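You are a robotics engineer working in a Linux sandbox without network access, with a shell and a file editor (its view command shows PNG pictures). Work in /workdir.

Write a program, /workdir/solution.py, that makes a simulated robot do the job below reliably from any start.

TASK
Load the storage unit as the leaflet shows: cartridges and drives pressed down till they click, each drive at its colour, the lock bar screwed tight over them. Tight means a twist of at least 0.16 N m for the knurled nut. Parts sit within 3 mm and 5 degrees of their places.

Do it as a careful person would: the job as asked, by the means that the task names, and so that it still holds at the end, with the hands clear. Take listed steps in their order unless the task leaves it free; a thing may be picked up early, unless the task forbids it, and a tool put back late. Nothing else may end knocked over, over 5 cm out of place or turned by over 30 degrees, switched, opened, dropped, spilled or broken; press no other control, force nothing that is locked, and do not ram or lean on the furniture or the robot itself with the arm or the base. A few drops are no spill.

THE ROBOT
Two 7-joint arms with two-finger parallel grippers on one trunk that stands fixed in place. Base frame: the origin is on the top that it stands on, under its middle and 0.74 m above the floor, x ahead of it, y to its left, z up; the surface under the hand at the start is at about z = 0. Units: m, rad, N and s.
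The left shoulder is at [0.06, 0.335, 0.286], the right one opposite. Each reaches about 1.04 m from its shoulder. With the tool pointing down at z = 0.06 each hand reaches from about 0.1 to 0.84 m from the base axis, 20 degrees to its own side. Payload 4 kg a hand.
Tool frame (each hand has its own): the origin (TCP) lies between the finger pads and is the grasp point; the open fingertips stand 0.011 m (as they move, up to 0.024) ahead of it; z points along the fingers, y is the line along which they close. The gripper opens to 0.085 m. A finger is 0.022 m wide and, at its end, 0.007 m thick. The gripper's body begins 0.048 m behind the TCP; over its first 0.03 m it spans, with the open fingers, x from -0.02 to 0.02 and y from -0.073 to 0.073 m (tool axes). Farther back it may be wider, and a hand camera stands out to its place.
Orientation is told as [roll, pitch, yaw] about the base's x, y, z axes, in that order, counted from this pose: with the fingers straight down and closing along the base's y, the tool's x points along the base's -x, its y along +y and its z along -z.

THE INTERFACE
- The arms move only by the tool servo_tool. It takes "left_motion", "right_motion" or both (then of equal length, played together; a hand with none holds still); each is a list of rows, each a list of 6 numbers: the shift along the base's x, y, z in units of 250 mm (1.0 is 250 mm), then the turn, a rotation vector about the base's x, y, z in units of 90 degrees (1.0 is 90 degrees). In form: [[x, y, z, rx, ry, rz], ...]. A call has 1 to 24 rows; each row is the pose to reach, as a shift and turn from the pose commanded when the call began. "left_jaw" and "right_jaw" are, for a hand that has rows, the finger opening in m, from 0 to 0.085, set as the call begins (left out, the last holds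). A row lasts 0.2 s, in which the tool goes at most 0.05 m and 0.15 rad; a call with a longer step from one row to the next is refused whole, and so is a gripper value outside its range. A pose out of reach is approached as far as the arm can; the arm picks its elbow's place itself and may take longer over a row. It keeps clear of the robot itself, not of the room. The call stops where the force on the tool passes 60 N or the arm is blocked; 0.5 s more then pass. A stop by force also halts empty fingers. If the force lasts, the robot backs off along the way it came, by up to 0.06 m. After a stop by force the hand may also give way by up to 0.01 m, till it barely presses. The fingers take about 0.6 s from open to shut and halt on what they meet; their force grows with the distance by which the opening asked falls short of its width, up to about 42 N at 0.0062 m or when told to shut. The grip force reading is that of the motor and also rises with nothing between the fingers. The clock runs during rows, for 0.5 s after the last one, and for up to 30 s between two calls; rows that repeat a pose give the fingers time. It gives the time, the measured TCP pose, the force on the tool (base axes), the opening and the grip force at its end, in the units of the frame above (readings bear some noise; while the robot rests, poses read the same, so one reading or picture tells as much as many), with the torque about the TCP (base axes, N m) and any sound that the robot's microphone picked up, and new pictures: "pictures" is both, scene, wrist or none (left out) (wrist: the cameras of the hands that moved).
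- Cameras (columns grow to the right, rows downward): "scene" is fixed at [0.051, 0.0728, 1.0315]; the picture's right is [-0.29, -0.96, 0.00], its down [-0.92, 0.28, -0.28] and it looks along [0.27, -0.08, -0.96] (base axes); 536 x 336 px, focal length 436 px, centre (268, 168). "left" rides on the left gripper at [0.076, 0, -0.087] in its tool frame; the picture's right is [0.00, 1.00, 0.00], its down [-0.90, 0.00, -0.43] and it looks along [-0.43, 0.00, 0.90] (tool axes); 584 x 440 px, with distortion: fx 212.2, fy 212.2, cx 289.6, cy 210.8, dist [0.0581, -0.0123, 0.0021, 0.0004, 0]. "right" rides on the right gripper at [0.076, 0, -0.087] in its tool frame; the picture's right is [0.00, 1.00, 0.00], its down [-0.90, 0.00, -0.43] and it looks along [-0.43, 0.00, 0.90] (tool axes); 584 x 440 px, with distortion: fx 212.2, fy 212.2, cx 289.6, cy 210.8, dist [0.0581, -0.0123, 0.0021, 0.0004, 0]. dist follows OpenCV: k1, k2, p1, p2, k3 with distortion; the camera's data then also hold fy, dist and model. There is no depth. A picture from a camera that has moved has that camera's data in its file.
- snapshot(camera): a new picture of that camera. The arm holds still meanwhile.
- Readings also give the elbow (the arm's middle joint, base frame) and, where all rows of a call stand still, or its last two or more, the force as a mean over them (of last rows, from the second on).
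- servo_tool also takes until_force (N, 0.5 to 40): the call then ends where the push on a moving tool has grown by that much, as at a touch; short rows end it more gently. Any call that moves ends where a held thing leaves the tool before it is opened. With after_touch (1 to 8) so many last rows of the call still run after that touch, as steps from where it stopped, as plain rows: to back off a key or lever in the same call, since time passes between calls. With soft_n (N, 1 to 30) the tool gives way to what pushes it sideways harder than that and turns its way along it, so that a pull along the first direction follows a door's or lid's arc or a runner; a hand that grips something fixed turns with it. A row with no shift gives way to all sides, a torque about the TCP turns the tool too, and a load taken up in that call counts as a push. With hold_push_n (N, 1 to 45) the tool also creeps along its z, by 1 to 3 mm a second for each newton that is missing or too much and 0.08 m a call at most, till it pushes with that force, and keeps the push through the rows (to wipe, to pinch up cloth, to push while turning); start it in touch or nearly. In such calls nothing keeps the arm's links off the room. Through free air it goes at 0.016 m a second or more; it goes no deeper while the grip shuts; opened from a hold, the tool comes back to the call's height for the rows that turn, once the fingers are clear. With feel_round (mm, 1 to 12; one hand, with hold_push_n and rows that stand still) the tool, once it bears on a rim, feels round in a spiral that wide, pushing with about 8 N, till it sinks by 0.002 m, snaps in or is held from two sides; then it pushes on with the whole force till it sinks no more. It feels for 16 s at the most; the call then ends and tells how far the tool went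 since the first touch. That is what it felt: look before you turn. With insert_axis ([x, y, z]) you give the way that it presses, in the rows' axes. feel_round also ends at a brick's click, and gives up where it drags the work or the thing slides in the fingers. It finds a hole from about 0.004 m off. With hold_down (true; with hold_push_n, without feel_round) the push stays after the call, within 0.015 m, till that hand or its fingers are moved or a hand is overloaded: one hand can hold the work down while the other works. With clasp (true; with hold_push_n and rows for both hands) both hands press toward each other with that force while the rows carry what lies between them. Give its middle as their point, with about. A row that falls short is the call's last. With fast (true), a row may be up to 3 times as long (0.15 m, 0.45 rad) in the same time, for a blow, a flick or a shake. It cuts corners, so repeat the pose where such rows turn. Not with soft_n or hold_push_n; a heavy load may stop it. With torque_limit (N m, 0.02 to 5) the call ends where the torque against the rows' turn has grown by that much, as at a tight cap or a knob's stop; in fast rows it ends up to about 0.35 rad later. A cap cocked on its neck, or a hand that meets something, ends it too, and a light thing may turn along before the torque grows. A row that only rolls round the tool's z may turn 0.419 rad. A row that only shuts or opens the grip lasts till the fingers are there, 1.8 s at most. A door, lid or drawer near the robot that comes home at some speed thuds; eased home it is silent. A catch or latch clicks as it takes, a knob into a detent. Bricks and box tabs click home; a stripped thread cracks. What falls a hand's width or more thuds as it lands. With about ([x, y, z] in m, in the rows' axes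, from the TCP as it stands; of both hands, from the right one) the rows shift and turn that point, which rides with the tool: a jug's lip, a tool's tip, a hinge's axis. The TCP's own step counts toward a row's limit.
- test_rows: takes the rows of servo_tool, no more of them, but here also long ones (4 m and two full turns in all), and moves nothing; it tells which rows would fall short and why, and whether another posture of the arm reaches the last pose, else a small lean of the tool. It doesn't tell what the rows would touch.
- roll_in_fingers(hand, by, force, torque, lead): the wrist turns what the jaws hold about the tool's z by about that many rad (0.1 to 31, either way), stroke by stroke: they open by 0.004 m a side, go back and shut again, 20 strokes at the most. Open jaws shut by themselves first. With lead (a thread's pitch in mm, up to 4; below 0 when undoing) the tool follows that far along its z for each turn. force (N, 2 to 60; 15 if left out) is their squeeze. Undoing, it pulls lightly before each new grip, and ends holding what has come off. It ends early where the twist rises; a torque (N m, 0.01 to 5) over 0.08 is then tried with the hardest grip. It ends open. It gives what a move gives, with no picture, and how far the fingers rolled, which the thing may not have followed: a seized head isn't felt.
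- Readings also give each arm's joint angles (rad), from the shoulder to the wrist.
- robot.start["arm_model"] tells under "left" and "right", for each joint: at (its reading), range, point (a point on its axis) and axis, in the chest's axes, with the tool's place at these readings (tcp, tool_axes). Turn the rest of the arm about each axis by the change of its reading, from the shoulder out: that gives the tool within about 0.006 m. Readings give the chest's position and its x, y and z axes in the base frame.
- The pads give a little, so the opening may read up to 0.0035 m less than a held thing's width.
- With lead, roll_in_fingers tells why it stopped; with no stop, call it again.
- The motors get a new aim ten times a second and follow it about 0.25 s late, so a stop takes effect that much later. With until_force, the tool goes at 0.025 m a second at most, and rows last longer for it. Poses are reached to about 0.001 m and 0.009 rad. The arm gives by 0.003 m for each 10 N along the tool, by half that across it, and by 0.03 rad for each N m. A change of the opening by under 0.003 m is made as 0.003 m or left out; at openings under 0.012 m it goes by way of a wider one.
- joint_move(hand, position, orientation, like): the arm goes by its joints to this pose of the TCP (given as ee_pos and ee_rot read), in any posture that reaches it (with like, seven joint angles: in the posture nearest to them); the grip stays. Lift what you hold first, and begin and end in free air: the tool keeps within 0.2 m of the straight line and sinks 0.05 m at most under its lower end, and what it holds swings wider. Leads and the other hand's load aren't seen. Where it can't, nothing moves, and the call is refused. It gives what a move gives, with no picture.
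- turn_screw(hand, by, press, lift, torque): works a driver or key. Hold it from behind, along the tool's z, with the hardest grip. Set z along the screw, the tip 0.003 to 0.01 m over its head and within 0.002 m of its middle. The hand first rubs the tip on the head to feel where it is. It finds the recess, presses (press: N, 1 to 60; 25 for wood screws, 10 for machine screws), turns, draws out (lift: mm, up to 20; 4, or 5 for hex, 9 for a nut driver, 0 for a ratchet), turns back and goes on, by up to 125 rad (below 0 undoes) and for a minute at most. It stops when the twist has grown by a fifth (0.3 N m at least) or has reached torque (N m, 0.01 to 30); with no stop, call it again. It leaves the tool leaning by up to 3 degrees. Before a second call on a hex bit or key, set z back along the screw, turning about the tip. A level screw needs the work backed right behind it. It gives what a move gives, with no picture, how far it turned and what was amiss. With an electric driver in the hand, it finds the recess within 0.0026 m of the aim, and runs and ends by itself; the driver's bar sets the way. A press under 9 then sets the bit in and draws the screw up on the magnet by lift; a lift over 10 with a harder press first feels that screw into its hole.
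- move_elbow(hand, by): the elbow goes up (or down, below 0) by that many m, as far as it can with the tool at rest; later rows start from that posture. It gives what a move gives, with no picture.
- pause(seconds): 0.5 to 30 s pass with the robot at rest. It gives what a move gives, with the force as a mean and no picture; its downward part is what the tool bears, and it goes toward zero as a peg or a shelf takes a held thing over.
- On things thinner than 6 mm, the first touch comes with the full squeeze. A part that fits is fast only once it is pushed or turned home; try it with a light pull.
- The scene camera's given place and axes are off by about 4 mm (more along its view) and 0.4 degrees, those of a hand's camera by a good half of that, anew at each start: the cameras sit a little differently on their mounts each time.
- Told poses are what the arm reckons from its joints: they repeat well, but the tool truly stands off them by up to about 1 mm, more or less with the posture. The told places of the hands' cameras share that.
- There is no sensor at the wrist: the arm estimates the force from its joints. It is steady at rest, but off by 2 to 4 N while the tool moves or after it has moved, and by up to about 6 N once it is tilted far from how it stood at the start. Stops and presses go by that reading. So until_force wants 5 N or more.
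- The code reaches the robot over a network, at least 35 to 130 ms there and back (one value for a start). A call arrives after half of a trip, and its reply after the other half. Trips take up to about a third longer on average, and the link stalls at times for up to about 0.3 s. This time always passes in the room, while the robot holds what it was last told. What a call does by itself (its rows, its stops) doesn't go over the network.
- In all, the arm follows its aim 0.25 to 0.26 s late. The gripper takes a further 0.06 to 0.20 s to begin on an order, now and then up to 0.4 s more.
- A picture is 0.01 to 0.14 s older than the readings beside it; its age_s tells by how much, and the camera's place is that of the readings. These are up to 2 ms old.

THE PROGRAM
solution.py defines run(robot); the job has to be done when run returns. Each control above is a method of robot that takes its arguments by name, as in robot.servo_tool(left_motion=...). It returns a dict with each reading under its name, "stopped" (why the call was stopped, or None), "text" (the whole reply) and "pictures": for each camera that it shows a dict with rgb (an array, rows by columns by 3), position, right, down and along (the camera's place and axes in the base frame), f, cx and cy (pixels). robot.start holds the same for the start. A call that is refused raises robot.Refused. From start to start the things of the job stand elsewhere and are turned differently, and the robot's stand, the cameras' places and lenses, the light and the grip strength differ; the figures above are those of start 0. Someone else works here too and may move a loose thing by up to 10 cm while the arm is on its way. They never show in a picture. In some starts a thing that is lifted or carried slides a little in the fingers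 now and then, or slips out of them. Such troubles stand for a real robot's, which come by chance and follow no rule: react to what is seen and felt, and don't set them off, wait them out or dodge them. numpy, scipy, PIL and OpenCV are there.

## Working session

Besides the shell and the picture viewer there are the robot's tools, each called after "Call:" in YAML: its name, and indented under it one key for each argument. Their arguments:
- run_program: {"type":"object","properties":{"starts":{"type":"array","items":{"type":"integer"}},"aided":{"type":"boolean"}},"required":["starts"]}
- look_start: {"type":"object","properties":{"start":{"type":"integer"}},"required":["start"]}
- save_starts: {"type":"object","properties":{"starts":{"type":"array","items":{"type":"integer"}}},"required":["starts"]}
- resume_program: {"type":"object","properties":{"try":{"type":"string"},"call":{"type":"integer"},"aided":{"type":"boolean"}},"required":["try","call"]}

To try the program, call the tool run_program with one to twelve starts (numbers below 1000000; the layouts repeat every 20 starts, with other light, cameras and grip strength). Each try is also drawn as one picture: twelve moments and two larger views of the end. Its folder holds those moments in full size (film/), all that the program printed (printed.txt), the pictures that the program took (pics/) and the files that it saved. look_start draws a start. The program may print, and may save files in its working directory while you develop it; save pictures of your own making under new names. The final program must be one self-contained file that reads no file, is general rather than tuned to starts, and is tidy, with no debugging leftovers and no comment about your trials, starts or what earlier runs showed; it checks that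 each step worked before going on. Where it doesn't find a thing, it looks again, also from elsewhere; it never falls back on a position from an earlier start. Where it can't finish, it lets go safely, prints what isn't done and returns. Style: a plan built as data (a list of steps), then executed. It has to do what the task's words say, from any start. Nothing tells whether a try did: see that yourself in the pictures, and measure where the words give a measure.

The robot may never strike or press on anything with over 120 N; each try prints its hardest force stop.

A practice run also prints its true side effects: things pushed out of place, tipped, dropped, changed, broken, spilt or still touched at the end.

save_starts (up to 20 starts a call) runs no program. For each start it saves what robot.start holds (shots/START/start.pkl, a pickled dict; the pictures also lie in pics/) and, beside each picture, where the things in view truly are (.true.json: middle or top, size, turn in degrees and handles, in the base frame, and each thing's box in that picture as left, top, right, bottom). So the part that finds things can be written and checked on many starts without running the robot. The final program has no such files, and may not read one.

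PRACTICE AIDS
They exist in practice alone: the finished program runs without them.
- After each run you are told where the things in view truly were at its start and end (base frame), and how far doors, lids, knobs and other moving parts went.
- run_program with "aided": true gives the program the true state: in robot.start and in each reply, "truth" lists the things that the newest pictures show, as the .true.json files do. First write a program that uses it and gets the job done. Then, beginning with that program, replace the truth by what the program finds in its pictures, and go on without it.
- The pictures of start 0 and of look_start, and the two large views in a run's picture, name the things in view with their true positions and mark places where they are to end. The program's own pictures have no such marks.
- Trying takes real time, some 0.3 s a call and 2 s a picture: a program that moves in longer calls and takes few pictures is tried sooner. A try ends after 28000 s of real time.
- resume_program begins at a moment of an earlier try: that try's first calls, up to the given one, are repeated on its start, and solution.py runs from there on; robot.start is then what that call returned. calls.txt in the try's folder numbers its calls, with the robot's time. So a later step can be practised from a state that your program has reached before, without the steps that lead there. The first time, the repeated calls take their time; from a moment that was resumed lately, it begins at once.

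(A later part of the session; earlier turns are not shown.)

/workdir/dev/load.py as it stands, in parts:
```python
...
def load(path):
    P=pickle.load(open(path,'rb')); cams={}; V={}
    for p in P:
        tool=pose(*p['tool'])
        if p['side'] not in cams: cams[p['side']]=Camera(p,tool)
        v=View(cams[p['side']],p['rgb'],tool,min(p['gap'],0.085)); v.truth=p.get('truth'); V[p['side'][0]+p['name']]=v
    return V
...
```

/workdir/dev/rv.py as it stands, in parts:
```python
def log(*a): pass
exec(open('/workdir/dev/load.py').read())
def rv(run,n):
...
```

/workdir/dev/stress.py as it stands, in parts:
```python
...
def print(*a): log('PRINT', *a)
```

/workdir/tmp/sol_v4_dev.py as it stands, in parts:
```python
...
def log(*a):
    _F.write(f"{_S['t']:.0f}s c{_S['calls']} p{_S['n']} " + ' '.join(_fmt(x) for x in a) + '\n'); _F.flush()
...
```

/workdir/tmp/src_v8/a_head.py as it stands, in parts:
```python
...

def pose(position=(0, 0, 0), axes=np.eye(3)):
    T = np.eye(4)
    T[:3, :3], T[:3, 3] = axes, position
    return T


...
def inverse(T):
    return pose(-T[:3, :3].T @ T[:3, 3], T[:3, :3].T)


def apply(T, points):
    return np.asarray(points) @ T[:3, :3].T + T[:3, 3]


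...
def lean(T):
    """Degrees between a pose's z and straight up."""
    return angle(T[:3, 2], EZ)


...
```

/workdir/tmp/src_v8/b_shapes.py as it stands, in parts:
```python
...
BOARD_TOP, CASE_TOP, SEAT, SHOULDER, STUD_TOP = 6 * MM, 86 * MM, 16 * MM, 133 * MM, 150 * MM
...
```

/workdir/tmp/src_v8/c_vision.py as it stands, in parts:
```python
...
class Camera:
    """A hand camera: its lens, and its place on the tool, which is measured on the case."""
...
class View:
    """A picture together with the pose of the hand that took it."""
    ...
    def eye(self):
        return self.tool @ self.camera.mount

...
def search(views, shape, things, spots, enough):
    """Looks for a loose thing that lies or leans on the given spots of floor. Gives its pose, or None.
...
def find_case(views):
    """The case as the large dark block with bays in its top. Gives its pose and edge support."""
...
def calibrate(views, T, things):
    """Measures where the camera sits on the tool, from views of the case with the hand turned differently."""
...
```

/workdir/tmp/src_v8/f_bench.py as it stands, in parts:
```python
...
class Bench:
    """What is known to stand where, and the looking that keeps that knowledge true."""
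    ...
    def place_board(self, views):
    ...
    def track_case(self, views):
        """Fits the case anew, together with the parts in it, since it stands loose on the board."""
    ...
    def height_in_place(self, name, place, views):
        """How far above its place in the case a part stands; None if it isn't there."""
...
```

```bash
cd /workdir && cat src/b_shapes.py; ls dev; cat dev/hooks.py; cat build.sh
```

```text
# ---------------------------------------------------------------- models of the things

COLOURS = ("plain", "table", "board", "dark", "speck", "grey", "white", "orange", "red", "yellow", "green", "blue")


class Shape:
    """Solids with sampled edges and faces. The builders take mm."""

    def __init__(self, rests=(), flips=(), firm=False):
        self.rests = rests                  # orientations in which the thing can lie
        self.flips = [np.eye(4), *flips]    # poses that it is symmetric under
        self.firm = firm                    # its model is true to the millimetre and no falling part shifts it
        self.round = False
        self.boxes = np.zeros((0, 2, 3))    # low and high corner of each solid
        self.colours = []
        self.cylinders = []                 # (foot, top, radius, solid)
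        self.edges = np.zeros((0, 13))      # point, tangent, normals of its two faces, solid
        self.skin = np.zeros((0, 8))        # point, normal, area, colour
        self.pinches = []                   # (frame between two faces that face along its y, size in it, bonus)

    def block(self, low, high, colour="plain"):
        """A box that only hides things and stands in the way."""
        self.boxes = np.r_[self.boxes, [np.sort([low, high], axis=0) * MM]]
        self.colours.append(COLOURS.index(colour))
        self.low, self.high = self.boxes.min((0, 1)), self.boxes.max((0, 1))
        self.middle = (self.low + self.high) / 2
        return self

    def box(self, low, high, colour, step=8, trim=2, weight=1.0, inset=0.0):
        """Rounded edges show `inset` inside the sharp ones."""
        self.block(low, high, colour)
        ends, axes = np.array([low, high], float), np.eye(3)
        for i, j, k in ((0, 1, 2), (1, 2, 0), (2, 0, 1)):
            for a, b in itertools.product((0, 1), repeat=2):
                line = ends + [[inset], [-inset]]
                line[:, j], line[:, k] = line[a, j], line[b, k]
                self.line(*line, (2 * a - 1) * axes[j], (2 * b - 1) * axes[k], trim)
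            size = ends[1] - ends[0]
            counts = np.maximum(2, np.round(size / step)).astype(int)
            u, v = np.meshgrid(*[ends[0, m] + (np.arange(counts[m]) + 0.5) * size[m] / counts[m] for m in (j, k)])
            for a in (0, 1):
                points = ends[a, i] * axes[i] + np.outer(u, axes[j]) + np.outer(v, axes[k])
                self.cover(points, (2 * a - 1) * axes[i], weight * size[j] * size[k] / u.size, colour)
        return self

    def cylinder(self, centre, radius, foot, top, colour):
        x, y = centre
        self.block((x - radius, y - radius, foot), (x + radius, y + radius, top), colour)
        self.cylinders.append((*np.array([(x, y, foot), (x, y, top)]) * MM, radius * MM, len(self.boxes) - 1))
        out = spokes(12)
        for z, normal in ((foot, -EZ), (top, EZ)):
            self.ring((x, y, z), radius, normal, rim=True)
            for r in (0.5 * radius, 0.85 * radius):
                self.cover(np.array([x, y, z]) + r * out, normal, np.pi * radius ** 2 / 24, colour)
            level = z - normal[2] * (top - foot) / 4
            self.cover(np.array([x, y, level]) + radius * out, out, np.pi * radius * (top - foot) / 12, colour)
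        return self

    def line(self, a, b, normal, other, trim=1.5):
        a, b = np.asarray(a, float), np.asarray(b, float)
        length = np.linalg.norm(b - a)
        along = np.linspace(trim, length - trim, max(3, int(length / 2.5)))
        self._edge(a + np.outer(along, unit(b - a)), unit(b - a), normal, other)

    def ring(self, centre, radius, normal, rim=False):
        out = spokes(int(np.clip(4 * radius, 12, 40))) @ swing(EZ, np.abs(normal)).T
        self._edge(np.asarray(centre) + radius * out, np.cross(normal, out), normal, out if rim else normal)
        return self

    def _edge(self, points, tangent, normal, other):
        columns = [np.broadcast_to(v, points.shape) for v in (points * MM, tangent, normal, other)]
        self.edges = np.vstack([self.edges, np.c_[np.hstack(columns), np.full(len(points), len(self.boxes) - 1)]])

    def cover(self, points, normal, area, colour):
        rest = np.tile([area * MM * MM, COLOURS.index(colour)], (len(points), 1))
        self.skin = np.vstack([self.skin, np.hstack([points * MM, np.broadcast_to(normal, points.shape), rest])])

    def pinch(self, middle, axes, size, bonus=0.0):
        for flip in (np.eye(4), HALF_TURN):
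            self.pinches.append((pose(np.array(middle) * MM, axes) @ flip, np.array(size) * MM, bonus))

    def joined(self, parts):
        """This shape's solids and edges together with those of others, each at its own shift."""
        whole = Shape()
        for shape, shift in [(self, np.zeros(3)), *parts]:
            whole.edges = np.vstack([whole.edges, shape.edges + np.r_[shift, np.zeros(9), len(whole.boxes)]])
            for box in shape.boxes:
                whole.block(*(box + shift) / MM)
        return whole

    def corners(self):
        return np.array([c for box in self.boxes for c in itertools.product(*box.T)])

    def telling(self):
        """The corners of the last solid that has the thing's most telling colour."""
        return self.boxes[np.flatnonzero(np.equal(self.colours, max(self.colours)))[-1]]

    def hull(self):
        """Points all over the surface, for clearance checks."""
        return np.vstack([self.skin[:, :3], self.edges[::2, :3]])

    def like(self, T, wanted):
        """Of the poses that put the thing where T does, the one turned most like `wanted`."""
        if self.round:
            return pose(T[:3, 3], swing(wanted[:3, 2], T[:3, 2]) @ wanted[:3, :3])
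        return max((T @ flip for flip in self.flips), key=lambda F: np.trace(F[:3, :3].T @ wanted[:3, :3]))


def spokes(count):
    t = np.arange(count) * 2 * np.pi / count
    return np.c_[np.cos(t), np.sin(t), 0 * t]


HALF_TURN = pose(axes=turn(EZ, 180))


def overturned(height):
    return pose((0, 0, height * MM), turn(EY, 180))


def plug_shape(body, handle, colour, handle_colour):
    """A cartridge or drive: x across its width, z from its foot up to its handle."""
    shape = Shape(rests=(np.eye(3), turn(EX, 90), turn(EY, 90)), flips=[HALF_TURN])
    (w, t, h), (hw, ht, hh) = body, handle
    shape.box((-w / 2, -t / 2, 0), (w / 2, t / 2, h), colour, inset=0.5)
    skin = shape.skin
    under = (np.abs(skin[:, :2]) < np.array([hw, ht]) / 2 * MM).all(1) & (skin[:, 5] > 0)
    shape.skin = skin[~under]
    shape.box((-hw / 2, -ht / 2, h), (hw / 2, ht / 2, h + hh), handle_colour, step=6, weight=3, inset=0.25)
    shape.skin = shape.skin[(shape.skin[:, 5] >= 0) | (shape.skin[:, 2] < h * MM / 2)]
    for (width, thickness, height), foot in ((body, 0), (handle, h)):
        shape.pinch((0, 0, foot + height / 2), turn(EZ, 90), (thickness, width, height), bonus=0.2)
        shape.pinch((0, 0, foot + height / 2), np.eye(3), (width, thickness, height))
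    return shape


def repaint(shape, chosen, colour):
    """Gives another colour to a patch of both broad faces; `chosen` takes x and z in mm."""
    skin = shape.skin
    skin[(np.abs(skin[:, 4]) > 0.5) & chosen(skin[:, 0] / MM, skin[:, 2] / MM), 7] = COLOURS.index(colour)
    return shape


def fan_shape():
    shape = plug_shape((62, 26, 89), (34, 12, 15), "grey", "orange")
    for s in (1, -1):
        shape.ring((0, 13 * s, 48), 26.8, s * EY)
    return shape


def drive_shape(colour):
    """Each broad face of a caddy shows the drive's grey plate with a white label on it."""
    shape = plug_shape((73.8, 15, 101.7), (44.1, 13.6, 14.3), colour, colour)
    for s, (x, foot, top) in itertools.product((1, -1), ((33.2, 2, 92.8), (26.2, 26.2, 84.6))):
        corners = np.array([(-x, 7.4 * s, foot), (x, 7.4 * s, foot), (x, 7.4 * s, top), (-x, 7.4 * s, top)])
        for a, b in zip(corners, np.roll(corners, 1, axis=0)):
            shape.line(a, b, s * EY, s * EY, trim=3)
    repaint(shape, lambda x, z: z < 101, "grey")
    shape.skin[shape.skin[:, 7] == COLOURS.index("grey"), 6] *= 0.3
    return shape


POSTS = (60, -60)           # along the case's y, mm
BOARD_TOP, CASE_TOP, SEAT, SHOULDER, STUD_TOP = 6 * MM, 86 * MM, 16 * MM, 133 * MM, 150 * MM
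BAR_HEIGHT = 10 * MM
THREAD_PITCH = 0.8          # mm
NUTS = ("nut 1", "nut 2")
DRIVES = ("green", "red", "blue", "yellow")
DRIVE_BAYS = (36, 12, -12, -36)
CARTRIDGE_BAYS = {"power": -92, "fan": 92}


def bar_shape():
    shape = Shape(rests=(np.eye(3), turn(EY, 90)), flips=[HALF_TURN, overturned(10), overturned(10) @ HALF_TURN])
    shape.box((-11, -72, 0), (11, 72, 10), "white", step=6, trim=3)
    for y in POSTS:
        shape.ring((0, y, 10), 2.3, EZ).ring((0, y, 0), 2.3, -EZ)
    shape.pinch((0, 0, 5), turn(EZ, 90), (144, 22, 10))
    return shape


def nut_shape():
    """A knurled head on a narrower collar."""
    shape = Shape(rests=(np.eye(3), turn(EX, 90), turn(EX, 180)),
                  flips=[pose(axes=turn(EZ, a)) for a in range(45, 360, 45)])
    shape.round = True
    for yaw in range(0, 180, 15):
        shape.pinch((0, 0, 9), turn(EZ, yaw), (8, 23.6, 10))
    shape.pinch((0, 0, 7), turn(EX, 90), (12, 14, 12))
    shape.cylinder((0, 0), 8, 0, 4, "speck").ring((0, 0, 0), 2.3, -EZ)
    return shape.cylinder((0, 0), 11.8, 4, 14, "speck").ring((0, 0, 14), 2.3, EZ)


def case_shape():
    """The origin is on the table under the case's middle; its labelled front faces -x."""
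    shape = Shape(firm=True)
    outline = Shape().box((-52, -116, 6), (52, 116, 86), "dark", step=16, trim=7)
    shape.edges, shape.skin = outline.edges[outline.edges[:, 2] > 85 * MM], outline.skin
    bays = [(-92, 56.7, 32.6), *((y, 74.7, 15.7) for y in sorted(DRIVE_BAYS)), (92, 62.7, 26.6)]
    shape.block((-52, -116, 6), (52, 116, 16), "dark")
    for (y, length, width), inward in itertools.product(bays, (EX, -EX, EY, -EY)):
        half = np.array([length, width, 0]) / 2
        middle, along = np.array([0, y, 84.5]) - inward * half, np.abs(np.cross(inward, EZ)) * half
        # A bay has a sunken rim; seen from beyond it, the lip above that rim is the edge.
        sight, lip = unit(1.5 * inward + 0.85 * EZ), middle - 0.85 * inward + 1.5 * EZ
        shape.line(middle - along, middle + along, sight, sight)
        shape.line(lip - along, lip + along, -sight, -sight)
    faces = [-116, *(y + s * width / 2 for y, _, width in bays for s in (-1, 1)), 116]
    for near, far in zip(faces[::2], faces[1::2]):
        shape.block((-52, near, 6), (52, far, 86), "dark")
    for s in (1, -1):
        shape.block((37.4 * s, -116, 6), (52 * s, 116, 86), "dark")
        for y, length, width in (bays[0], bays[-1]):
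            shape.block((length / 2 * s, y - width / 2, 6), (52 * s, y + width / 2, 86), "dark")
    for y in POSTS:
        shape.block((-6, y - 6, 86), (6, y + 6, 133), "white").block((-3, y - 3, 133), (3, y + 3, 150), "white")
    return shape


def board_shape():
    """The job board. Its origin is on the table under its middle."""
    shape = Shape(firm=True).block((-160, -420, -1), (160, 420, 6), "board")
    for out, along in ((EX, EY), (-EX, EY), (EY, EX), (-EY, EX)):
        middle, half = out * (160, 420, 0) + 6 * EZ, along * (150, 410, 0)
        shape.line(middle - half, middle + half, EZ, EZ)
    return shape


def nests_shape():
    """The nests and the bar's rests on the board."""
    shape = Shape(firm=True)
    nests = [(35, -180, 62, 26), (35, -270, 56, 32)] + [(0, y, 74, 15) for y in (164, 216, 268, 320)]
    for (x, y, length, width), s in itertools.product(nests, (1, -1)):
        a, b = length / 2 + 1.2, width / 2 + 1.2
        shape.block((x + s * a, y - b - 6.5, 6), (x + s * (a + 6.5), y + b + 6.5, 15), "dark")
        shape.block((x - a, y + s * b, 6), (x + a, y + s * (b + 6.5), 15), "dark")
    for y in (-258, -182):
        shape.block((-93, y - 6, 6), (-57, y + 6, 15), "dark")
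    return shape


def leaflet_shape():
    """The leaning sheet, with some room for its sideways place, from its foot on the table."""
    return Shape().block((0, -255, 0), (150, 255, 300))


def walls_shape():
    """What lies behind and left of the board and is to be kept clear of."""
    return Shape().block((360, -900, 0), (600, 900, 1200)).block((-500, 630, 0), (600, 900, 1200))


def trunk_shape():
    """The camera mast and the two arm bases."""
    shape = Shape().block((-50, -50, 0), (50, 50, 70)).block((-200, -28, 0), (62, 28, 125))
    for y, (a, b) in itertools.product((335, -335), ((50, 20), (36, 36), (20, 50))):
        shape.block((60 - a, y - b, 0), (60 + a, y + b, 340))
    return shape


LEAFLET_ON_BOARD = pose((174 * MM, 0, 0), turn(EY, 27))
SHAPES = {"case": case_shape(), "board": board_shape(), "nests": nests_shape(), "leaflet": leaflet_shape(),
          "walls": walls_shape(), "trunk": trunk_shape(),
          "table": Shape(firm=True).block((-300, -900, -50), (900, 900, 0), "table"),
          "fan": fan_shape(), "power": plug_shape((56.4, 32, 89), (34, 11.6, 15), "white", "dark"),
          "bar": bar_shape(), **dict.fromkeys(NUTS, nut_shape()),
          **{colour: drive_shape(colour) for colour in DRIVES}}
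FULL_OPENING = 0.085
# The camera, the module behind it and the block on the gripper's back, given like the gripper's boxes.
FITTINGS = [((42, -28, -130), (100, 28, -75), 15), ((42, -47, -162), (75, 47, -135), 24),
            ((-56, -19, -120), (-30, 19, -80), 14)]


def fingertip(opening):
    """How far the fingertips stand ahead of the TCP; the linkage swings them out as they shut."""
    return np.sqrt(0.0571 ** 2 - (opening / 2 - 0.005) ** 2) - 0.0327


def gripper_boxes(opening):
    """Palm, wrist, fingers and linkage in the tool's frame: corners and a spacing for points, in mm."""
    y, tip = opening / 2 / MM, fingertip(opening) / MM
    knuckle, elbow = y + 32, max(y + 32, 63 + 0.13 * y)
    boxes = [((-19, -42, -98), (19, 42, -49), 9), ((-42, -42, -135), (42, 42, -94), 17),
             ((-52, -52, -360), (52, 52, -130), 35)]
    for s in (1, -1):
        boxes += [((-11, s * y, tip - 38), (11, s * (y + 7), tip), 6),
                  ((-8, s * (y + 7), tip - 44), (8, s * (y + 13.5), tip - 6), 8),
                  ((-18, s * y, tip - 46), (18, s * (y + 14), tip - 36), 10),
                  ((-19, s * min(y, 22), -85), (19, s * (y + 14), tip - 46), 14),
                  ((-14, s * y, tip - 60), (14, s * (0.7 * knuckle + 0.3 * elbow), tip - 43), 10),
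                  ((-15, s * 22, tip - 75), (15, s * (0.3 * knuckle + 0.7 * elbow), tip - 60), 15),
                  ((-15, s * 22, tip - 104), (15, s * elbow, tip - 75), 15)]
    return boxes


def gripper_shape(opening):
    shape = Shape()
    for low, high, _ in gripper_boxes(opening):
        shape.block(low, high)
    return shape


@functools.lru_cache(maxsize=None)
def gripper_points(opening, width):
    """Points on the gripper and its fittings, as wide as at `opening` and as long as when shut on `width`."""
    points = []
    for low, high, step in gripper_boxes(opening) + FITTINGS:
        lines = [np.linspace(a, b, int(np.ceil(abs(b - a) / step)) + 1) for a, b in zip(low, high)]
        grid = np.stack(np.meshgrid(*lines), -1).reshape(-1, 3)
        points.append(grid[(np.isclose(grid, low) | np.isclose(grid, high)).any(1)])
    return np.vstack(points) * MM + (fingertip(width) - fingertip(opening)) * EZ


def ray_depth(origins, rays, boxes, margin=0.0):
    """For each box and ray: how far the ray goes till it enters the box; infinite where it misses."""
    origins, slowness = np.atleast_2d(origins), 1 / (np.atleast_2d(rays) + 1e-12)
    near, far = 0, np.inf
    for i in range(3):
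        a = (boxes[:, :1, i] - margin - origins[:, i]) * slowness[:, i]
        b = (boxes[:, 1:, i] + margin - origins[:, i]) * slowness[:, i]
        near, far = np.maximum(near, np.minimum(a, b)), np.minimum(far, np.maximum(a, b))
    return np.where(near < far, near, np.inf)


def clearance(points, poses, things, enough=0.01):
    """For each pose of a set of points: their least distance to the things, up to `enough`; below 0 inside one."""
    poses, points = np.reshape(poses, (-1, 4, 4)), points.astype(np.float32)
    least = np.full(len(poses), enough)
    for (shape, T), first in itertools.product(things, range(0, len(poses), 200)):
        local = (inverse(T) @ poses[first:first + 200]).astype(np.float32)
        x, y, z = (local[:, :3, :3] @ points.T + local[:, :3, 3:]).transpose(1, 0, 2)
        (x0, y0, z0), (x1, y1, z1) = shape.low - enough, shape.high + enough
        near = np.nonzero((x > x0) & (x < x1) & (y > y0) & (y < y1) & (z > z0) & (z < z1))
        if len(near[0]):
            local, distances = np.array([x[near], y[near], z[near]]), []
            for low, high in shape.boxes:
                d = np.maximum(low[:, None] - local, local - high[:, None])
                distances.append(np.linalg.norm(np.maximum(d, 0), axis=0) + np.minimum(d.max(0), 0))
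            np.minimum.at(least, first + near[0], np.min(distances, axis=0))
    return least


def floor_under(points, things):
    """The height of the highest level surface under each point."""
    tops = np.zeros(len(points))
    above = np.c_[points[:, :2], np.full(len(points), 0.2)]
    for shape, T in things:
        if np.abs(T[2, :3]).max() > 0.995:
            tops = np.maximum(tops, 0.2 - ray_depth(apply(inverse(T), above), -T[2, :3], shape.boxes).min(0))
    return tops


base.py
bench_plan.py
bench_search.py
bs.sh
ends.py
exp_drag.py
exp_twist.py
exp_wrist.py
hooks.py
layouts.py
load.py
meas.py
mkfallen.py
nutfeel.py
nuts.py
plan.py
rv.py
short.py
story.py
stress.py
vis0.py
import pickle, time, os
_S = {'t': 0, 'n': 0, 'bench': None, 'calls': 0, 'c0': time.process_time()}
def _fmt(v):
    if isinstance(v, (float, np.floating)): return f'{v:.3f}' if abs(v) < 1 else f'{v:.1f}'
    if isinstance(v, (np.ndarray, list, tuple)): return '[' + ' '.join(_fmt(x) for x in v) + ']'
    return str(v)
_F = open('log.txt', 'w')
def log(*a):
    _F.write(f"{_S['t']:.0f}s c{_S['calls']} p{_S['n']} " + ' '.join(_fmt(x) for x in a) + '\n'); _F.flush()
_print = print
def print(*a):
    log('PRINT', *a); _print(f"{_S['t']:.0f}s", *a)
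_note = Arm.note
def note(self, reply):
    _S['t'] = reply['t']; _S['calls'] += 1
    st = reply.get('stopped'); _S['truth'] = reply.get('truth')
    if st and 'as much as was asked' not in str(st) and 'rose to the torque' not in str(st): log('STOP', st, reply[self.side + '_ee_pos'], reply[self.side + '_elbow'], reply[self.side + '_wrist_force'])
    for k in reply:
        if 'reach' in k: log('SHORT', k, reply[k])
    if reply.get('heard') and reply['heard'] != 'snap': log('HEARD', reply['heard'])
    return _note(self, reply)
Arm.note = note
_init = Bench.__init__
def init(self, robot):
    _init(self, robot); _S['bench'] = self
Bench.__init__ = init
_hinit = Hands.__init__
def hinit(self, bench):
    _hinit(self, bench); _S['hands'] = self
Hands.__init__ = hinit
_look = Arm.look
def look(self, *a, **k):
    v = _look(self, *a, **k); b = _S['bench']; h = _S['hands']; _S['n'] += 1
    pickle.dump(dict(side=self.side, rgb=v.rgb.astype(np.uint8), tool=v.tool, gap=v.opening, camera={k: x for k, x in vars(self.camera).items() if k != 'rays'},
                     fixed=b.fixed, case=b.case, loose=b.loose, fitted=b.fitted, part=h.part, grip=h.grip and tuple(h.grip), t=_S['t'], truth=_S['truth']), open(f"v{_S['n']:03d}.pkl", 'wb'))
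    return v
Arm.look = look
_cf = Arm.can_follow
def can_follow(self, poses):
    r = self.robot.test_rows(**self.rows(poses)); ok = self.side + " hand would fall short" not in r
    if not ok: log('TEST', r['text'])
    return ok
Arm.can_follow = can_follow
_run = run
def run(robot):
    try: _run(robot)
    finally: log('cpu', time.process_time() - _S['c0'])
#!/bin/sh
# joins the sources; extra files (experiments) may be given as arguments; with none, log lines are stripped
cd /workdir && python3 - "$@" <<'P'
import glob,sys,re
files=sorted(glob.glob('src/[a-z]_*.py'))+sys.argv[1:]
text='\n\n\n'.join(open(f).read().strip('\n') for f in files)+'\n'
if len(sys.argv)==1: text=re.sub(r'(?m)^ *log\(.*\n','',text)
compile(text,'solution.py','exec')
open('solution.py','w').write(text)
P
```

```bash
cd /workdir && cat dev/load.py; cat > dev/replay.py <<'E'
"""Views from the pictures of an unaided run (tool pose from the nominal mount)."""
import json, cv2, numpy as np
exec(open('/workdir/dev/load.py').read())
NOM = pose((0.076, 0, -0.087), Rotation.from_matrix(np.c_[(0, 1, 0), (-0.9036, 0, -0.4282), (-0.4282, 0, 0.9036)]).as_matrix())
CAM = {}
def load_view(d, name, gap=0.085):
    j = json.load(open(f'{d}/pics/{name}.json')); j['rgb'] = cv2.imread(f'{d}/pics/{name}.png')[..., ::-1]
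    told = pose(j['position'], Rotation.from_matrix(np.c_[j['right'], j['down'], j['along']]).as_matrix())
    tool = told @ inverse(NOM); key = (d, name.split('_')[1])
    if key not in CAM: CAM[key] = Camera(j, tool)
    return View(CAM[key], j['rgb'], tool, gap)
def replay_bench(d, first, around):
    b = Bench.__new__(Bench); b.arms = []; b.fixed = {"table": np.eye(4), "trunk": np.eye(4)}
    b.loose, b.fitted, b.lost, b.sought, b.failures = {}, {}, {}, set(), Counter()
    f = load_view(d, first); case, s = find_case([f]); b.case = pose(case[:3, 3] * (1, 1, 0), case[:3, :3])
    vs = [load_view(d, n) for n in around]
    b.case, s = calibrate(vs + [f], b.case, []); b.place_board(vs)
    return b
E
cat > tmp/r300.py <<'E'
exec(open('/workdir/dev/replay.py').read())
d='runs/032_start300'
b=replay_bench(d,'007_right',['011_right','018_right','024_right'])
b.fitted={'power':pose((0,-.092,SEAT)),'fan':pose((0,.092,SEAT)),'green':pose((0,.036,SEAT))}
vs=[load_view(d,n) for n in ('401_right','406_right','411_right')]
b.track_case(vs)
place=pose((0,.012,SEAT))
print('height',b.height_in_place('red',place,vs))
print('search',b.search('red',vs,apply(b.case,place[:3,3])*(1,1,0),0.3))
if 'red' in b.loose:
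    T=inverse(b.case)@b.loose['red']; print(T[:3,3]*1e3, lean(T))
E
time python3 tmp/r300.py
```

```text
import pickle,glob,time,sys,os
for f in sorted(glob.glob('/workdir/src/[a-z]_*.py')): exec(compile(open(f).read(),f,'exec'))
np.set_printoptions(precision=3,suppress=True,linewidth=200)
def load(path):
    P=pickle.load(open(path,'rb')); cams={}; V={}
    for p in P:
        tool=pose(*p['tool'])
        if p['side'] not in cams: cams[p['side']]=Camera(p,tool)
        v=View(cams[p['side']],p['rgb'],tool,min(p['gap'],0.085)); v.truth=p.get('truth'); V[p['side'][0]+p['name']]=v
    return V
def truth(V):
    T={}
    for v in V.values():
        t=v.truth['things'] if isinstance(v.truth,dict) else v.truth
        for n in t: T[(n['name'],tuple(np.round(np.array(n['centre'])/0.02)) if 'nut' in n['name'] else 0)]=n
    return list(T.values())
def overlay(view,items,things=[],sc=2,gamma=0.8):
    im=cv2.resize((255*(np.clip(view.rgb[...,::-1],0,255)/255.)**gamma).astype(np.uint8),None,fx=sc,fy=sc,interpolation=cv2.INTER_CUBIC)
    for shape,T in items:
        pts,_=view.edge_points(shape,T,[t for t in things if t[0] is not shape])
        for a in view.project(pts): cv2.circle(im,tuple(((a+0.5)*sc-0.5).round().astype(int).tolist()),1,(255,0,255),-1)
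    return im[::-1,::-1]
def calibrated(s):
    V=load(f'runs/008_start{s}/P.pkl'); cal=pickle.load(open('tmp/cal.pkl','rb'))
    for h in 'rl': V[h+'A'].camera.mount=cal[s,h][0]
    case=cal[s,'r'][1]; board=pose(case[:3,3])
    things=[(SHAPES['table'],np.eye(4)),(SHAPES['trunk'],np.eye(4)),(SHAPES['board'],board),(SHAPES['nests'],board),(SHAPES['walls'],board),(SHAPES['leaflet'],board@LEAFLET_ON_BOARD),(SHAPES['case'],case)]
    return V,case,things
STARTS=(20,21,22,23,25,26,28,32,33,34,35,36)
def wire(view,things,sc=2,gamma=0.7,col=(255,0,255),im=None):
    if im is None: im=cv2.resize((255*(np.clip(view.rgb[...,::-1],0,255)/255.)**gamma).astype(np.uint8),None,fx=sc,fy=sc,interpolation=cv2.INTER_CUBIC)
    for shape,T in things:
        for low,high in shape.boxes:
            c=np.array(list(itertools.product(*zip(low,high))))
            for i,j in itertools.combinations(range(8),2):
                if (c[i]!=c[j]).sum()==1:
                    p=apply(T,np.linspace(c[i],c[j],20)); loc=apply(inverse(view.eye),p); p=p[(loc[:,2]>0.01)&(np.abs(loc[:,:2]).max(1)<1.7*loc[:,2])]
                    if len(p)>1: cv2.polylines(im,[((view.project(p)+0.5)*sc-0.5).round().astype(np.int32)],False,col,1)
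    return im
def topdown(view,z=0.0,x=(-0.1,1.0),y=(-1.0,1.0),res=0.0025):
    X,Y=np.meshgrid(np.arange(x[1],x[0],-res),np.arange(y[1],y[0],-res),indexing='ij')
    P=np.stack([X,Y,X*0+z],-1); loc=apply(inverse(view.eye),P); px=view.camera.project(loc)
    ok=(loc[...,2]>0.01)&(np.abs(loc[...,:2]).max(-1)<1.6*loc[...,2])&(px>0).all(-1)&(px<view.camera.size).all(-1)
    return (np.clip(view.sample(px),0,255)[...,::-1]*ok[...,None]).astype(np.uint8)Traceback (most recent call last):
  File "/workdir/tmp/r300.py", line 3, in <module>
    b=replay_bench(d,'007_right',['011_right','018_right','024_right'])
  File "<string>", line 17, in replay_bench
  File "/workdir/src/f_bench.py", line 101, in place_board
    log('board', board[:3, 3], heading(board), support)
    ^^^
NameError: name 'log' is not defined

real	0m4.072s
user	0m4.090s
sys	0m0.187s
```

```bash
cd /workdir && sed -i '3a def log(*a):\n    if VERBOSE: print(*a)\nVERBOSE = True' dev/replay.py && time python3 tmp/r300.py
```

```text
board [ 0.355 -0.026 -0.   ] -0.05174987160960313 0.8697806086341118
case [-0.075  0.088 -0.288] -0.2879200076501276 -0.0035683067522288706 0.8266569555717407
in place red [-0.049  0.007  7.807] 0.32521875419653273 0.5087281795511222 0.32610327
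height 0.007807093743523574
guess resting_guesses [ 0.347 -0.016  0.135] 8.838197224126754 False 0.9380530973451328 0.8923617005348206 0.95191944
guess resting_guesses [ 0.341 -0.017  0.123] 89.99999967249504 True 0.4208 0.3020445555448532 0.5141332
guess resting_guesses [ 0.349 -0.017  0.123] 90.0000004587636 True 0.40916530278232405 0.2881038139263789 0.36411586
guess leaning_guesses [ 0.349 -0.016  0.127] 8.193682046956376 False 0.7920604914933838 0.7982664604981741 0.9603013
guess leaning_guesses [ 0.347 -0.016  0.136] 8.599297225319125 False 0.9328621908127208 0.8888056327899297 0.94464695
guess leaning_guesses [ 0.334 -0.017  0.144] 1.4787793334710982e-06 True 0.41437308868501527 0.3965641235311826 0.61634314
guess leaning_guesses [ 0.344 -0.067  0.18 ] 85.803842697998 False 0.36613844870725604 0.5591339394450188 0.60620916
guess leaning_guesses [ 0.337 -0.047  0.136] 41.08557170443271 False 0.0 0.5238853668173155 0.61080396
search red (array([ 0.347, -0.016,  0.135]), np.float64(8.838197224126754))
search True
[ 0.798 11.902 78.31 ] 8.838289036852341
real	0m11.313s
user	0m11.835s
sys	0m0.252s
```

```bash
cd /workdir; ls -d runs/* | sed 's/_start.*//' | uniq -c | tr '\n' ' '; echo; python3 - <<'E'
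import glob,re,collections,numpy as np
rows=collections.defaultdict(list)
for f in sorted(glob.glob('runs/0[12][0-9]_*/log.txt')+glob.glob('runs/03*/log.txt')):
    if int(f.split('/')[1][:3])<19: continue
    L=open(f).read().splitlines()
    for i,l in enumerate(L):
        m=re.search(r'in place (\w+(?: \d)?) \[(\S+) (\S+) (\S+)\] (\S+) (\S+) (\S+)',l)
        if m:
            final=all('in place' in x or 'PRINT' in x or 'cpu' in x or 'refused' in x or 'elbow' in x for x in L[i:])
            rows[m[1].split()[0],final].append((float(m[6]),float(m[7]),float(m[4]),f.split('/')[1],l.split()[2]))
for k in sorted(rows):
    a=np.array([r[:3] for r in rows[k]])
    if k[1]: print(k,len(a),'support',np.percentile(a[:,0],[0,5,50]).round(2),'identity',np.percentile(a[:,1],[0,5,50]).round(2))
print()
for k in sorted(rows):
    if not k[1]:
        print(k,len(rows[k]),[(r[0],r[1],r[2],r[3][:3]+r[3][9:],r[4]) for r in sorted(rows[k],reverse=True) if r[0]>0.45 and r[1]>-0.4])
E
```

```text
      1 runs/002       1 runs/003       1 runs/004       1 runs/005       1 runs/006       1 runs/007      12 runs/008       1 runs/009       1 runs/010       4 runs/011      12 runs/012      12 runs/013       1 runs/014      12 runs/015       2 runs/016       2 runs/017       1 runs/018      12 runs/019      12 runs/020      12 runs/021      12 runs/022       1 runs/023       1 runs/024       1 runs/025      12 runs/026       1 runs/027       1 runs/028      12 runs/029       3 runs/030       8 runs/031      12 runs/032 
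('bar', True) 12 support [0.84 0.87 0.91] identity [0.07 0.08 0.08]
('blue', True) 12 support [0.73 0.73 0.85] identity [0.59 0.6  0.69]
('fan', True) 12 support [0.8  0.82 0.9 ] identity [0.87 0.89 0.91]
('green', True) 12 support [0.6  0.66 0.8 ] identity [0.52 0.54 0.65]
('nut', True) 24 support [0.82 0.85 0.88] identity [0.66 0.68 0.76]
('power', True) 12 support [0.69 0.73 0.83] identity [0.72 0.72 0.76]
('red', True) 12 support [0.68 0.73 0.84] identity [0.82 0.82 0.86]
('yellow', True) 12 support [0.7  0.7  0.78] identity [0.83 0.83 0.88]

('bar', False) 17 []
('blue', False) 36 []
('fan', False) 30 []
('green', False) 19 [(0.536, 0.307, 12.3, '026208', 'p58')]
('nut', False) 60 [(0.904, 0.674, 4.5, '026202', 'p132')]
('power', False) 27 []
('red', False) 18 [(0.91, 0.949, 0.634, '019163', 'p71')]
('yellow', False) 17 []
```

```bash
cd /workdir && grep -n -B12 -A28 "p58 in place green" runs/026_start208/log.txt | grep -v guess | cut -c1-190; cat dev/exp_twist.py | head -30; cat dev/plan.py
```

```text
116-572s c280 p53 RESULT fan*:ok [[[0.305 -0.038 0.068] 0]]
117-575s c282 p53 move green right fit  [1 0] 2.2 0.082 [0.000 0.000 90.7] lift 0.277
118-579s c285 p55 refresh green 2 [0.059 0.313 0.001] 0.000 0.849 0.953 True
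119-579s c285 p55 refresh red 2 [0.571 0.524 0.001] 0.000 0.867 0.827 True
120-579s c285 p55 refresh blue 2 [-0.250 0.251 0.001] 0.000 0.954 0.985 True
121-579s c285 p55 refresh yellow 2 [-0.036 0.865 0.001] 0.000 0.790 0.873 True
122-579s c285 p55 refresh nut 2 2 [-0.054 1.0 -0.000] 0.000 0.940 0.961 True
123-584s c287 p55 reach False [0.281 0.239 -0.658]
124-586s c288 p55 gap 74.0 73.8
125-594s c292 p55 DROP green 20 20 [0.305 -0.093 0.277]
126-594s c292 p55 PRINT green: it slipped out of the fingers
127-616s c304 p58 case [0.289 0.494 -0.244] -0.256 -0.221 0.846
128:616s c304 p58 in place green [-0.080 0.232 12.3] 0.168 0.536 0.307
129-624s c308 p59 case [-0.000 -0.524 0.087] -0.169 -0.239 0.625
130-629s c311 p59 pressed 30 0.288 [snap ]
131-630s c312 p59 RESULT green*:ok [[[0.305 -0.094 0.074] 0]]
132-635s c314 p59 move red right fit  [1 0] 2.3 0.085 [0.000 0.000 90.7] lift 0.276
133-638s c317 p61 refresh red 2 [-0.429 0.051 0.000] 0.000 0.890 0.905 True
134-638s c317 p61 refresh blue 2 [-0.584 0.448 0.000] 0.000 0.978 0.994 True
135-638s c317 p61 refresh yellow 2 [-0.153 -0.021 -0.000] 0.000 0.881 0.955 True
136-638s c317 p61 refresh nut 2 2 [-0.575 -0.194 0.000] 0.000 0.993 0.987 True
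137-644s c321 p61 reach False [-0.205 0.434 1.1]
138-645s c322 p61 gap 74.0 73.8
139-651s c324 p61 HEARD thud
140-653s c326 p61 DROP red 18 25 [0.306 -0.041 0.276]
141-653s c326 p61 PRINT red: it slipped out of the fingers
142-675s c338 p64 case [-0.033 0.296 -0.004] -0.173 -0.234 0.900
143-675s c338 p64 in place red [0.032 0.037 0.548] 0.095 0.558 -0.992
144-700s c350 p67 refresh blue 3 [0.867 -0.386 -0.000] 0.000 0.763 0.719 True
145-700s c350 p67 refresh nut 1 3 [-0.279 0.546 0.000] 0.000 0.986 0.987 True
151-700s c350 p67 search red [[0.309 0.008 0.064] 0.000]
152-700s c350 p67 refresh blue 3 [-0.024 -0.065 -0.000] 0.000 0.784 0.735 True
153-700s c350 p67 refresh yellow 2 [1.3 -0.014 -0.000] 0.000 0.898 0.941 True
154-700s c350 p67 refresh nut 1 3 [-0.000 -0.003 -0.000] 0.000 0.986 0.987 True
155-700s c350 p67 refresh red 3 [-0.011 -0.056 -0.000] 0.000 0.740 0.889 True
156-717s c352 p67 move red right fit  [1 0] 2.3 0.085 [0.000 0.000 90.7] lift 0.276
def nut_yaw(r, y):
    t = r.get('truth') or []
    t = t['things'] if isinstance(t, dict) else t
    return next((x['yaw'] for x in t if 'nut' in x['name'] and abs(x['centre'][1] - y) < .01), None)
def sweep(a, y, degs, pics):
    out = []
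    for deg in degs:
        r = a.go(R=rpy(y=-90 + deg), **({'pictures': 'wrist'} if pics else {}))
        out.append(f"{deg}:{r['right_ft_torque'][2]:+.2f}" + (f"({nut_yaw(r, y):.0f})" if pics else ''))
    print(' '.join(out))
def run(robot):
    a = Arm(robot, 'right')
    for y, first in ((0.03, 1), (-0.09, -1)):
        jm(a, (0.355, y, 0.30), rpy(y=-90), like=[1.4, 0.42, 0.7, 1.9, -0.35, 0.95, -1.7])
        a.go((0.355, y, 0.19), jaw=0.04); a.go((0.355, y, 0.172), step=0.005, hold=2)
        print('nut', y, 'open')
        sweep(a, y, range(0, 41, 4), False); sweep(a, y, range(36, -1, -4), False)
        a.go(jaw=0, hold=6); print('gap', a.last['right_finger_gap'], a.last['right_grip_force'])
        if first < 0:
            sweep(a, y, range(0, -41, -4), True); sweep(a, y, range(-36, 61, 4), True); sweep(a, y, range(56, -61, -4), True)
        else:
            sweep(a, y, range(0, 101, 4), True); sweep(a, y, range(96, -61, -4), True)
        a.go(jaw=0.04, hold=3); a.go((0.355, y, 0.30))
exec(open('/workdir/dev/rv.py').read())
class R: pass
def fresh(start):
    r=R(); r.start=pickle.load(open(f'/workdir/shots/{start%20}/start.pkl','rb')); return Bench(r)
def furnish(b):
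    for arm in b.arms: arm.joints.room=[(SHAPES[name], b.fixed[name]) for name in ("walls", "leaflet", "table")]
def full(v,start):
    b=fresh(start)
    b.fixed,b.case,b.loose,b.fitted=v.bench.fixed,v.bench.case,dict(v.bench.loose),dict(v.bench.fitted); furnish(b)
    return b
def describe(b,name,m):
    T=b.loose[name]
    s=f'{m.purpose} {m.arm.side[0]} {m.grip.kind} m{m.grip.merit:.2f} tilt{180-lean(T@m.grip.tool):.0f}/{180-lean(m.goal@m.grip.tool):.0f} yaw{heading(T@m.grip.tool@pose(axes=DOWN)):.0f}/{heading(m.goal@m.grip.tool@pose(axes=DOWN)):.0f}'
    if m.purpose!='fit': s+=f' to {((apply(m.goal,SHAPES[name].middle)-b.case[:3,3])*1e3).round()} lean{lean(m.goal):.0f}'
    return s
def chain(b,name):
    step=[s for s in make_plan(DRIVES) if s.part==name][0]; line=f'{name} at {((b.middle(name)-b.case[:3,3])*1e3).round()} lean{lean(b.loose[name]):.0f}'
    for i in range(5):
        t0=time.time(); m=next(moves(b,name,step.place),None)
        if m is None: line+=f' | NONE {time.time()-t0:.1f}s'; break
        line+=f' | {describe(b,name,m)} {time.time()-t0:.1f}s'
        if m.purpose=='fit': break
        b.loose[name]=m.goal
        if SHAPES[name].round and lean(m.goal)<40: b.loose[name]=pose(m.goal[:3,3]*(1,1,0)+BOARD_TOP*EZ)
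    else: line+=' | LOOP'
    b.loose.pop(name); b.fitted[name]=step.place
    return line
```

```bash
cd /workdir && cat dev/stress.py; cat dev/story.py; cat tmp/ed.py; cat dev/rv.py | head -40
```

```text
# dev only: lets parts fall on purpose to exercise the recovery
_RNG = None; _DROPS = {}; _ABORTS = set(); P_ABORT = 0.3
class Skip(Exception): pass
def _true(name):
    t = _S['truth']; t = t['things'] if isinstance(t, dict) else t
    return [(x['centre'], x['tilt']) for x in t or [] if name.split()[0] in x['name']]
_bring = Hands.bring_over
def bring_over(self, goal):
    name = self.part
    poses = route(SHAPES[name], self.grip, self.arm.tool, goal @ self.grip.tool, self.bench.things())
    direct = np.linalg.norm((goal - self.bench.case)[:2, 3]) < 0.1
    if poses is not None and direct and name not in _ABORTS and name not in _DROPS and _RNG.random() < P_ABORT:
        _ABORTS.add(name); _bring(self, goal); self.measure_hold(self.arm.look()); log('ABORT', name)
        raise Trouble('forced abort')
    if poses is None or not direct or _DROPS.get(name, 0) >= 1 or _RNG.random() > P_DROP or _S['t'] > T_LAST:
        return _bring(self, goal)
    _DROPS[name] = _DROPS.get(name, 0) + 1
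    path = path_through([self.arm.tool, poses[1], poses[2]], 0.02, 0.07)
    k = int(_RNG.integers(2, len(path) + 1))
    for i in range(0, k, 20): self.arm.servo(path[i:min(k, i + 20)])
    if self.holding():
        self.arm.servo((path[k:k + 3] or [self.arm.tool]), jaw=self.grip.width + 0.004)
        self.arm.servo([self.arm.tool] * 3); self.arm.jaw(max(0, self.grip.width - 0.012))
    log('DROP', name, k, len(path), self.arm.tool[:3, 3])
    self.check_hold()
    log('STILL HELD')
    return _bring(self, goal)
Hands.bring_over = bring_over
_locate = Bench.locate
def locate(self, name):
    try: return _locate(self, name)
    except Trouble as trouble:
        if "can't be found" in str(trouble): raise Skip
        raise
Bench.locate = locate
SCREWED = SCREWED._replace(fasten=lambda hands, step: None)
P_DROP, T_LAST, T_END = 0.7, 2800, 3400
def run(robot):
    global _RNG
    _RNG = np.random.default_rng(int(robot.start['pictures']['scene']['rgb'].astype(int).sum()))
    warnings.filterwarnings("ignore", "Gimbal lock")
    hands = Hands(Bench(robot)); out = []
    for step in make_plan(survey(hands.bench)):
        if _S['t'] > T_END: break
        try: ok = hands.carry_out(step)
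        except Skip: ok = False
        out.append(f"{step.part}{'*' * _DROPS.get(step.part, 0)}{'^' * (step.part in _ABORTS)}:{'ok' if ok else 'FAIL'}")
        log('RESULT', out[-1], _true(step.part))
        if not ok:
            hands.let_go()
            if step.part == 'bar' or np.abs((hands.bench.lost.get(step.part, np.zeros(3)) - hands.bench.case[:3, 3])[1]) < 0.13: break
    _print(' '.join(out))
def print(*a): log('PRINT', *a)
import sys,glob,re
# prints what happened between a drop and its result; args: run-glob [all]
for f in sorted(glob.glob(f'/workdir/runs/{sys.argv[1]}*/log.txt')):
    buf=[]
    for l in open(f):
        l=l.rstrip()
        if re.search(r' (DROP|PRINT|search|move|STOP|RESULT|TEST|refused|STILL|nudge|push)',l): buf.append(l)
        if ' RESULT' in l:
            if 'FAIL' in l or len(sys.argv)>2:
                print('==',f.split('/')[-2]); last=None; k=0
                i=next((i for i,b in enumerate(buf) if 'DROP' in b),0)
                for b in buf[i:]:
                    key=re.sub(r'^\d+s c\d+ p\d+ ','',b)
                    if key==last: k+=1; continue
                    if k: print(f'   (x{k+1})'); k=0
                    last=key; print(re.sub(r' c\d+','',b)[:150])
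            buf=[]
def edit(p,*pairs):
    s=open(p).read()
    for a,b in pairs:
        assert s.count(a)==1,(p,a,s.count(a))
        s=s.replace(a,b)
    open(p,'w').write(s)
def between(p,a,b):
    s=open(p).read(); i=s.index(a); return s[i:s.index(b,i)] if b else s[i:]
def log(*a): pass
exec(open('/workdir/dev/load.py').read())
def rv(run,n):
    d=pickle.load(open(glob.glob(f'/workdir/runs/{run}*/v{n:03d}.pkl')[0],'rb'))
    c=d['camera']; pic=dict(position=[0,0,0],right=EX,down=EY,along=EZ,f=c['focal'][0],fy=c['focal'][1],cx=c['centre'][0]+.5,cy=c['centre'][1]+.5,dist=c['dist'],rgb=d['rgb'])
    cam=Camera(pic,np.eye(4)); cam.mount=c['mount']
    v=View(cam,d['rgb'],d['tool'],d['gap']); b=Bench.__new__(Bench); b.fixed,b.case,b.loose,b.fitted,b.lost=d['fixed'],d['case'],d['loose'],d['fitted'],{}; b.sought=set(); b.failures=Counter()
    v.bench=b; v.part=d['part']; v.grip=d['grip'] and Grip(*d['grip']); v.truth=d.get('truth'); v.t=d['t']
    v.held=v.part and v.tool@inverse(v.grip.tool)
    return v
def show(v,sc=2,gamma=0.75,crop=None,extra=None,only=False):
    th=v.bench.things(); items=[(SHAPES[v.part],v.held)] if v.part else []
    if extra is not None: items=extra
    im=overlay(v,items+([] if only else [t for t in th if len(t[0].edges)]),th+items,sc,gamma)[::-1,::-1]
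    if crop: x0,y0,x1,y1=crop; im=im[y0*sc:y1*sc,x0*sc:x1*sc]
    return np.ascontiguousarray(im)
def sheet(ims,cols,path='/workdir/tmp/a.png'):
    h=max(i.shape[0] for i in ims); w=max(i.shape[1] for i in ims); ims=[np.pad(i,((0,h-i.shape[0]),(0,w-i.shape[1]),(0,0))) for i in ims]
    ims+=[ims[0]*0]*(-len(ims)%cols); cv2.imwrite(path,np.vstack([np.hstack(ims[i:i+cols]) for i in range(0,len(ims),cols)]))
```

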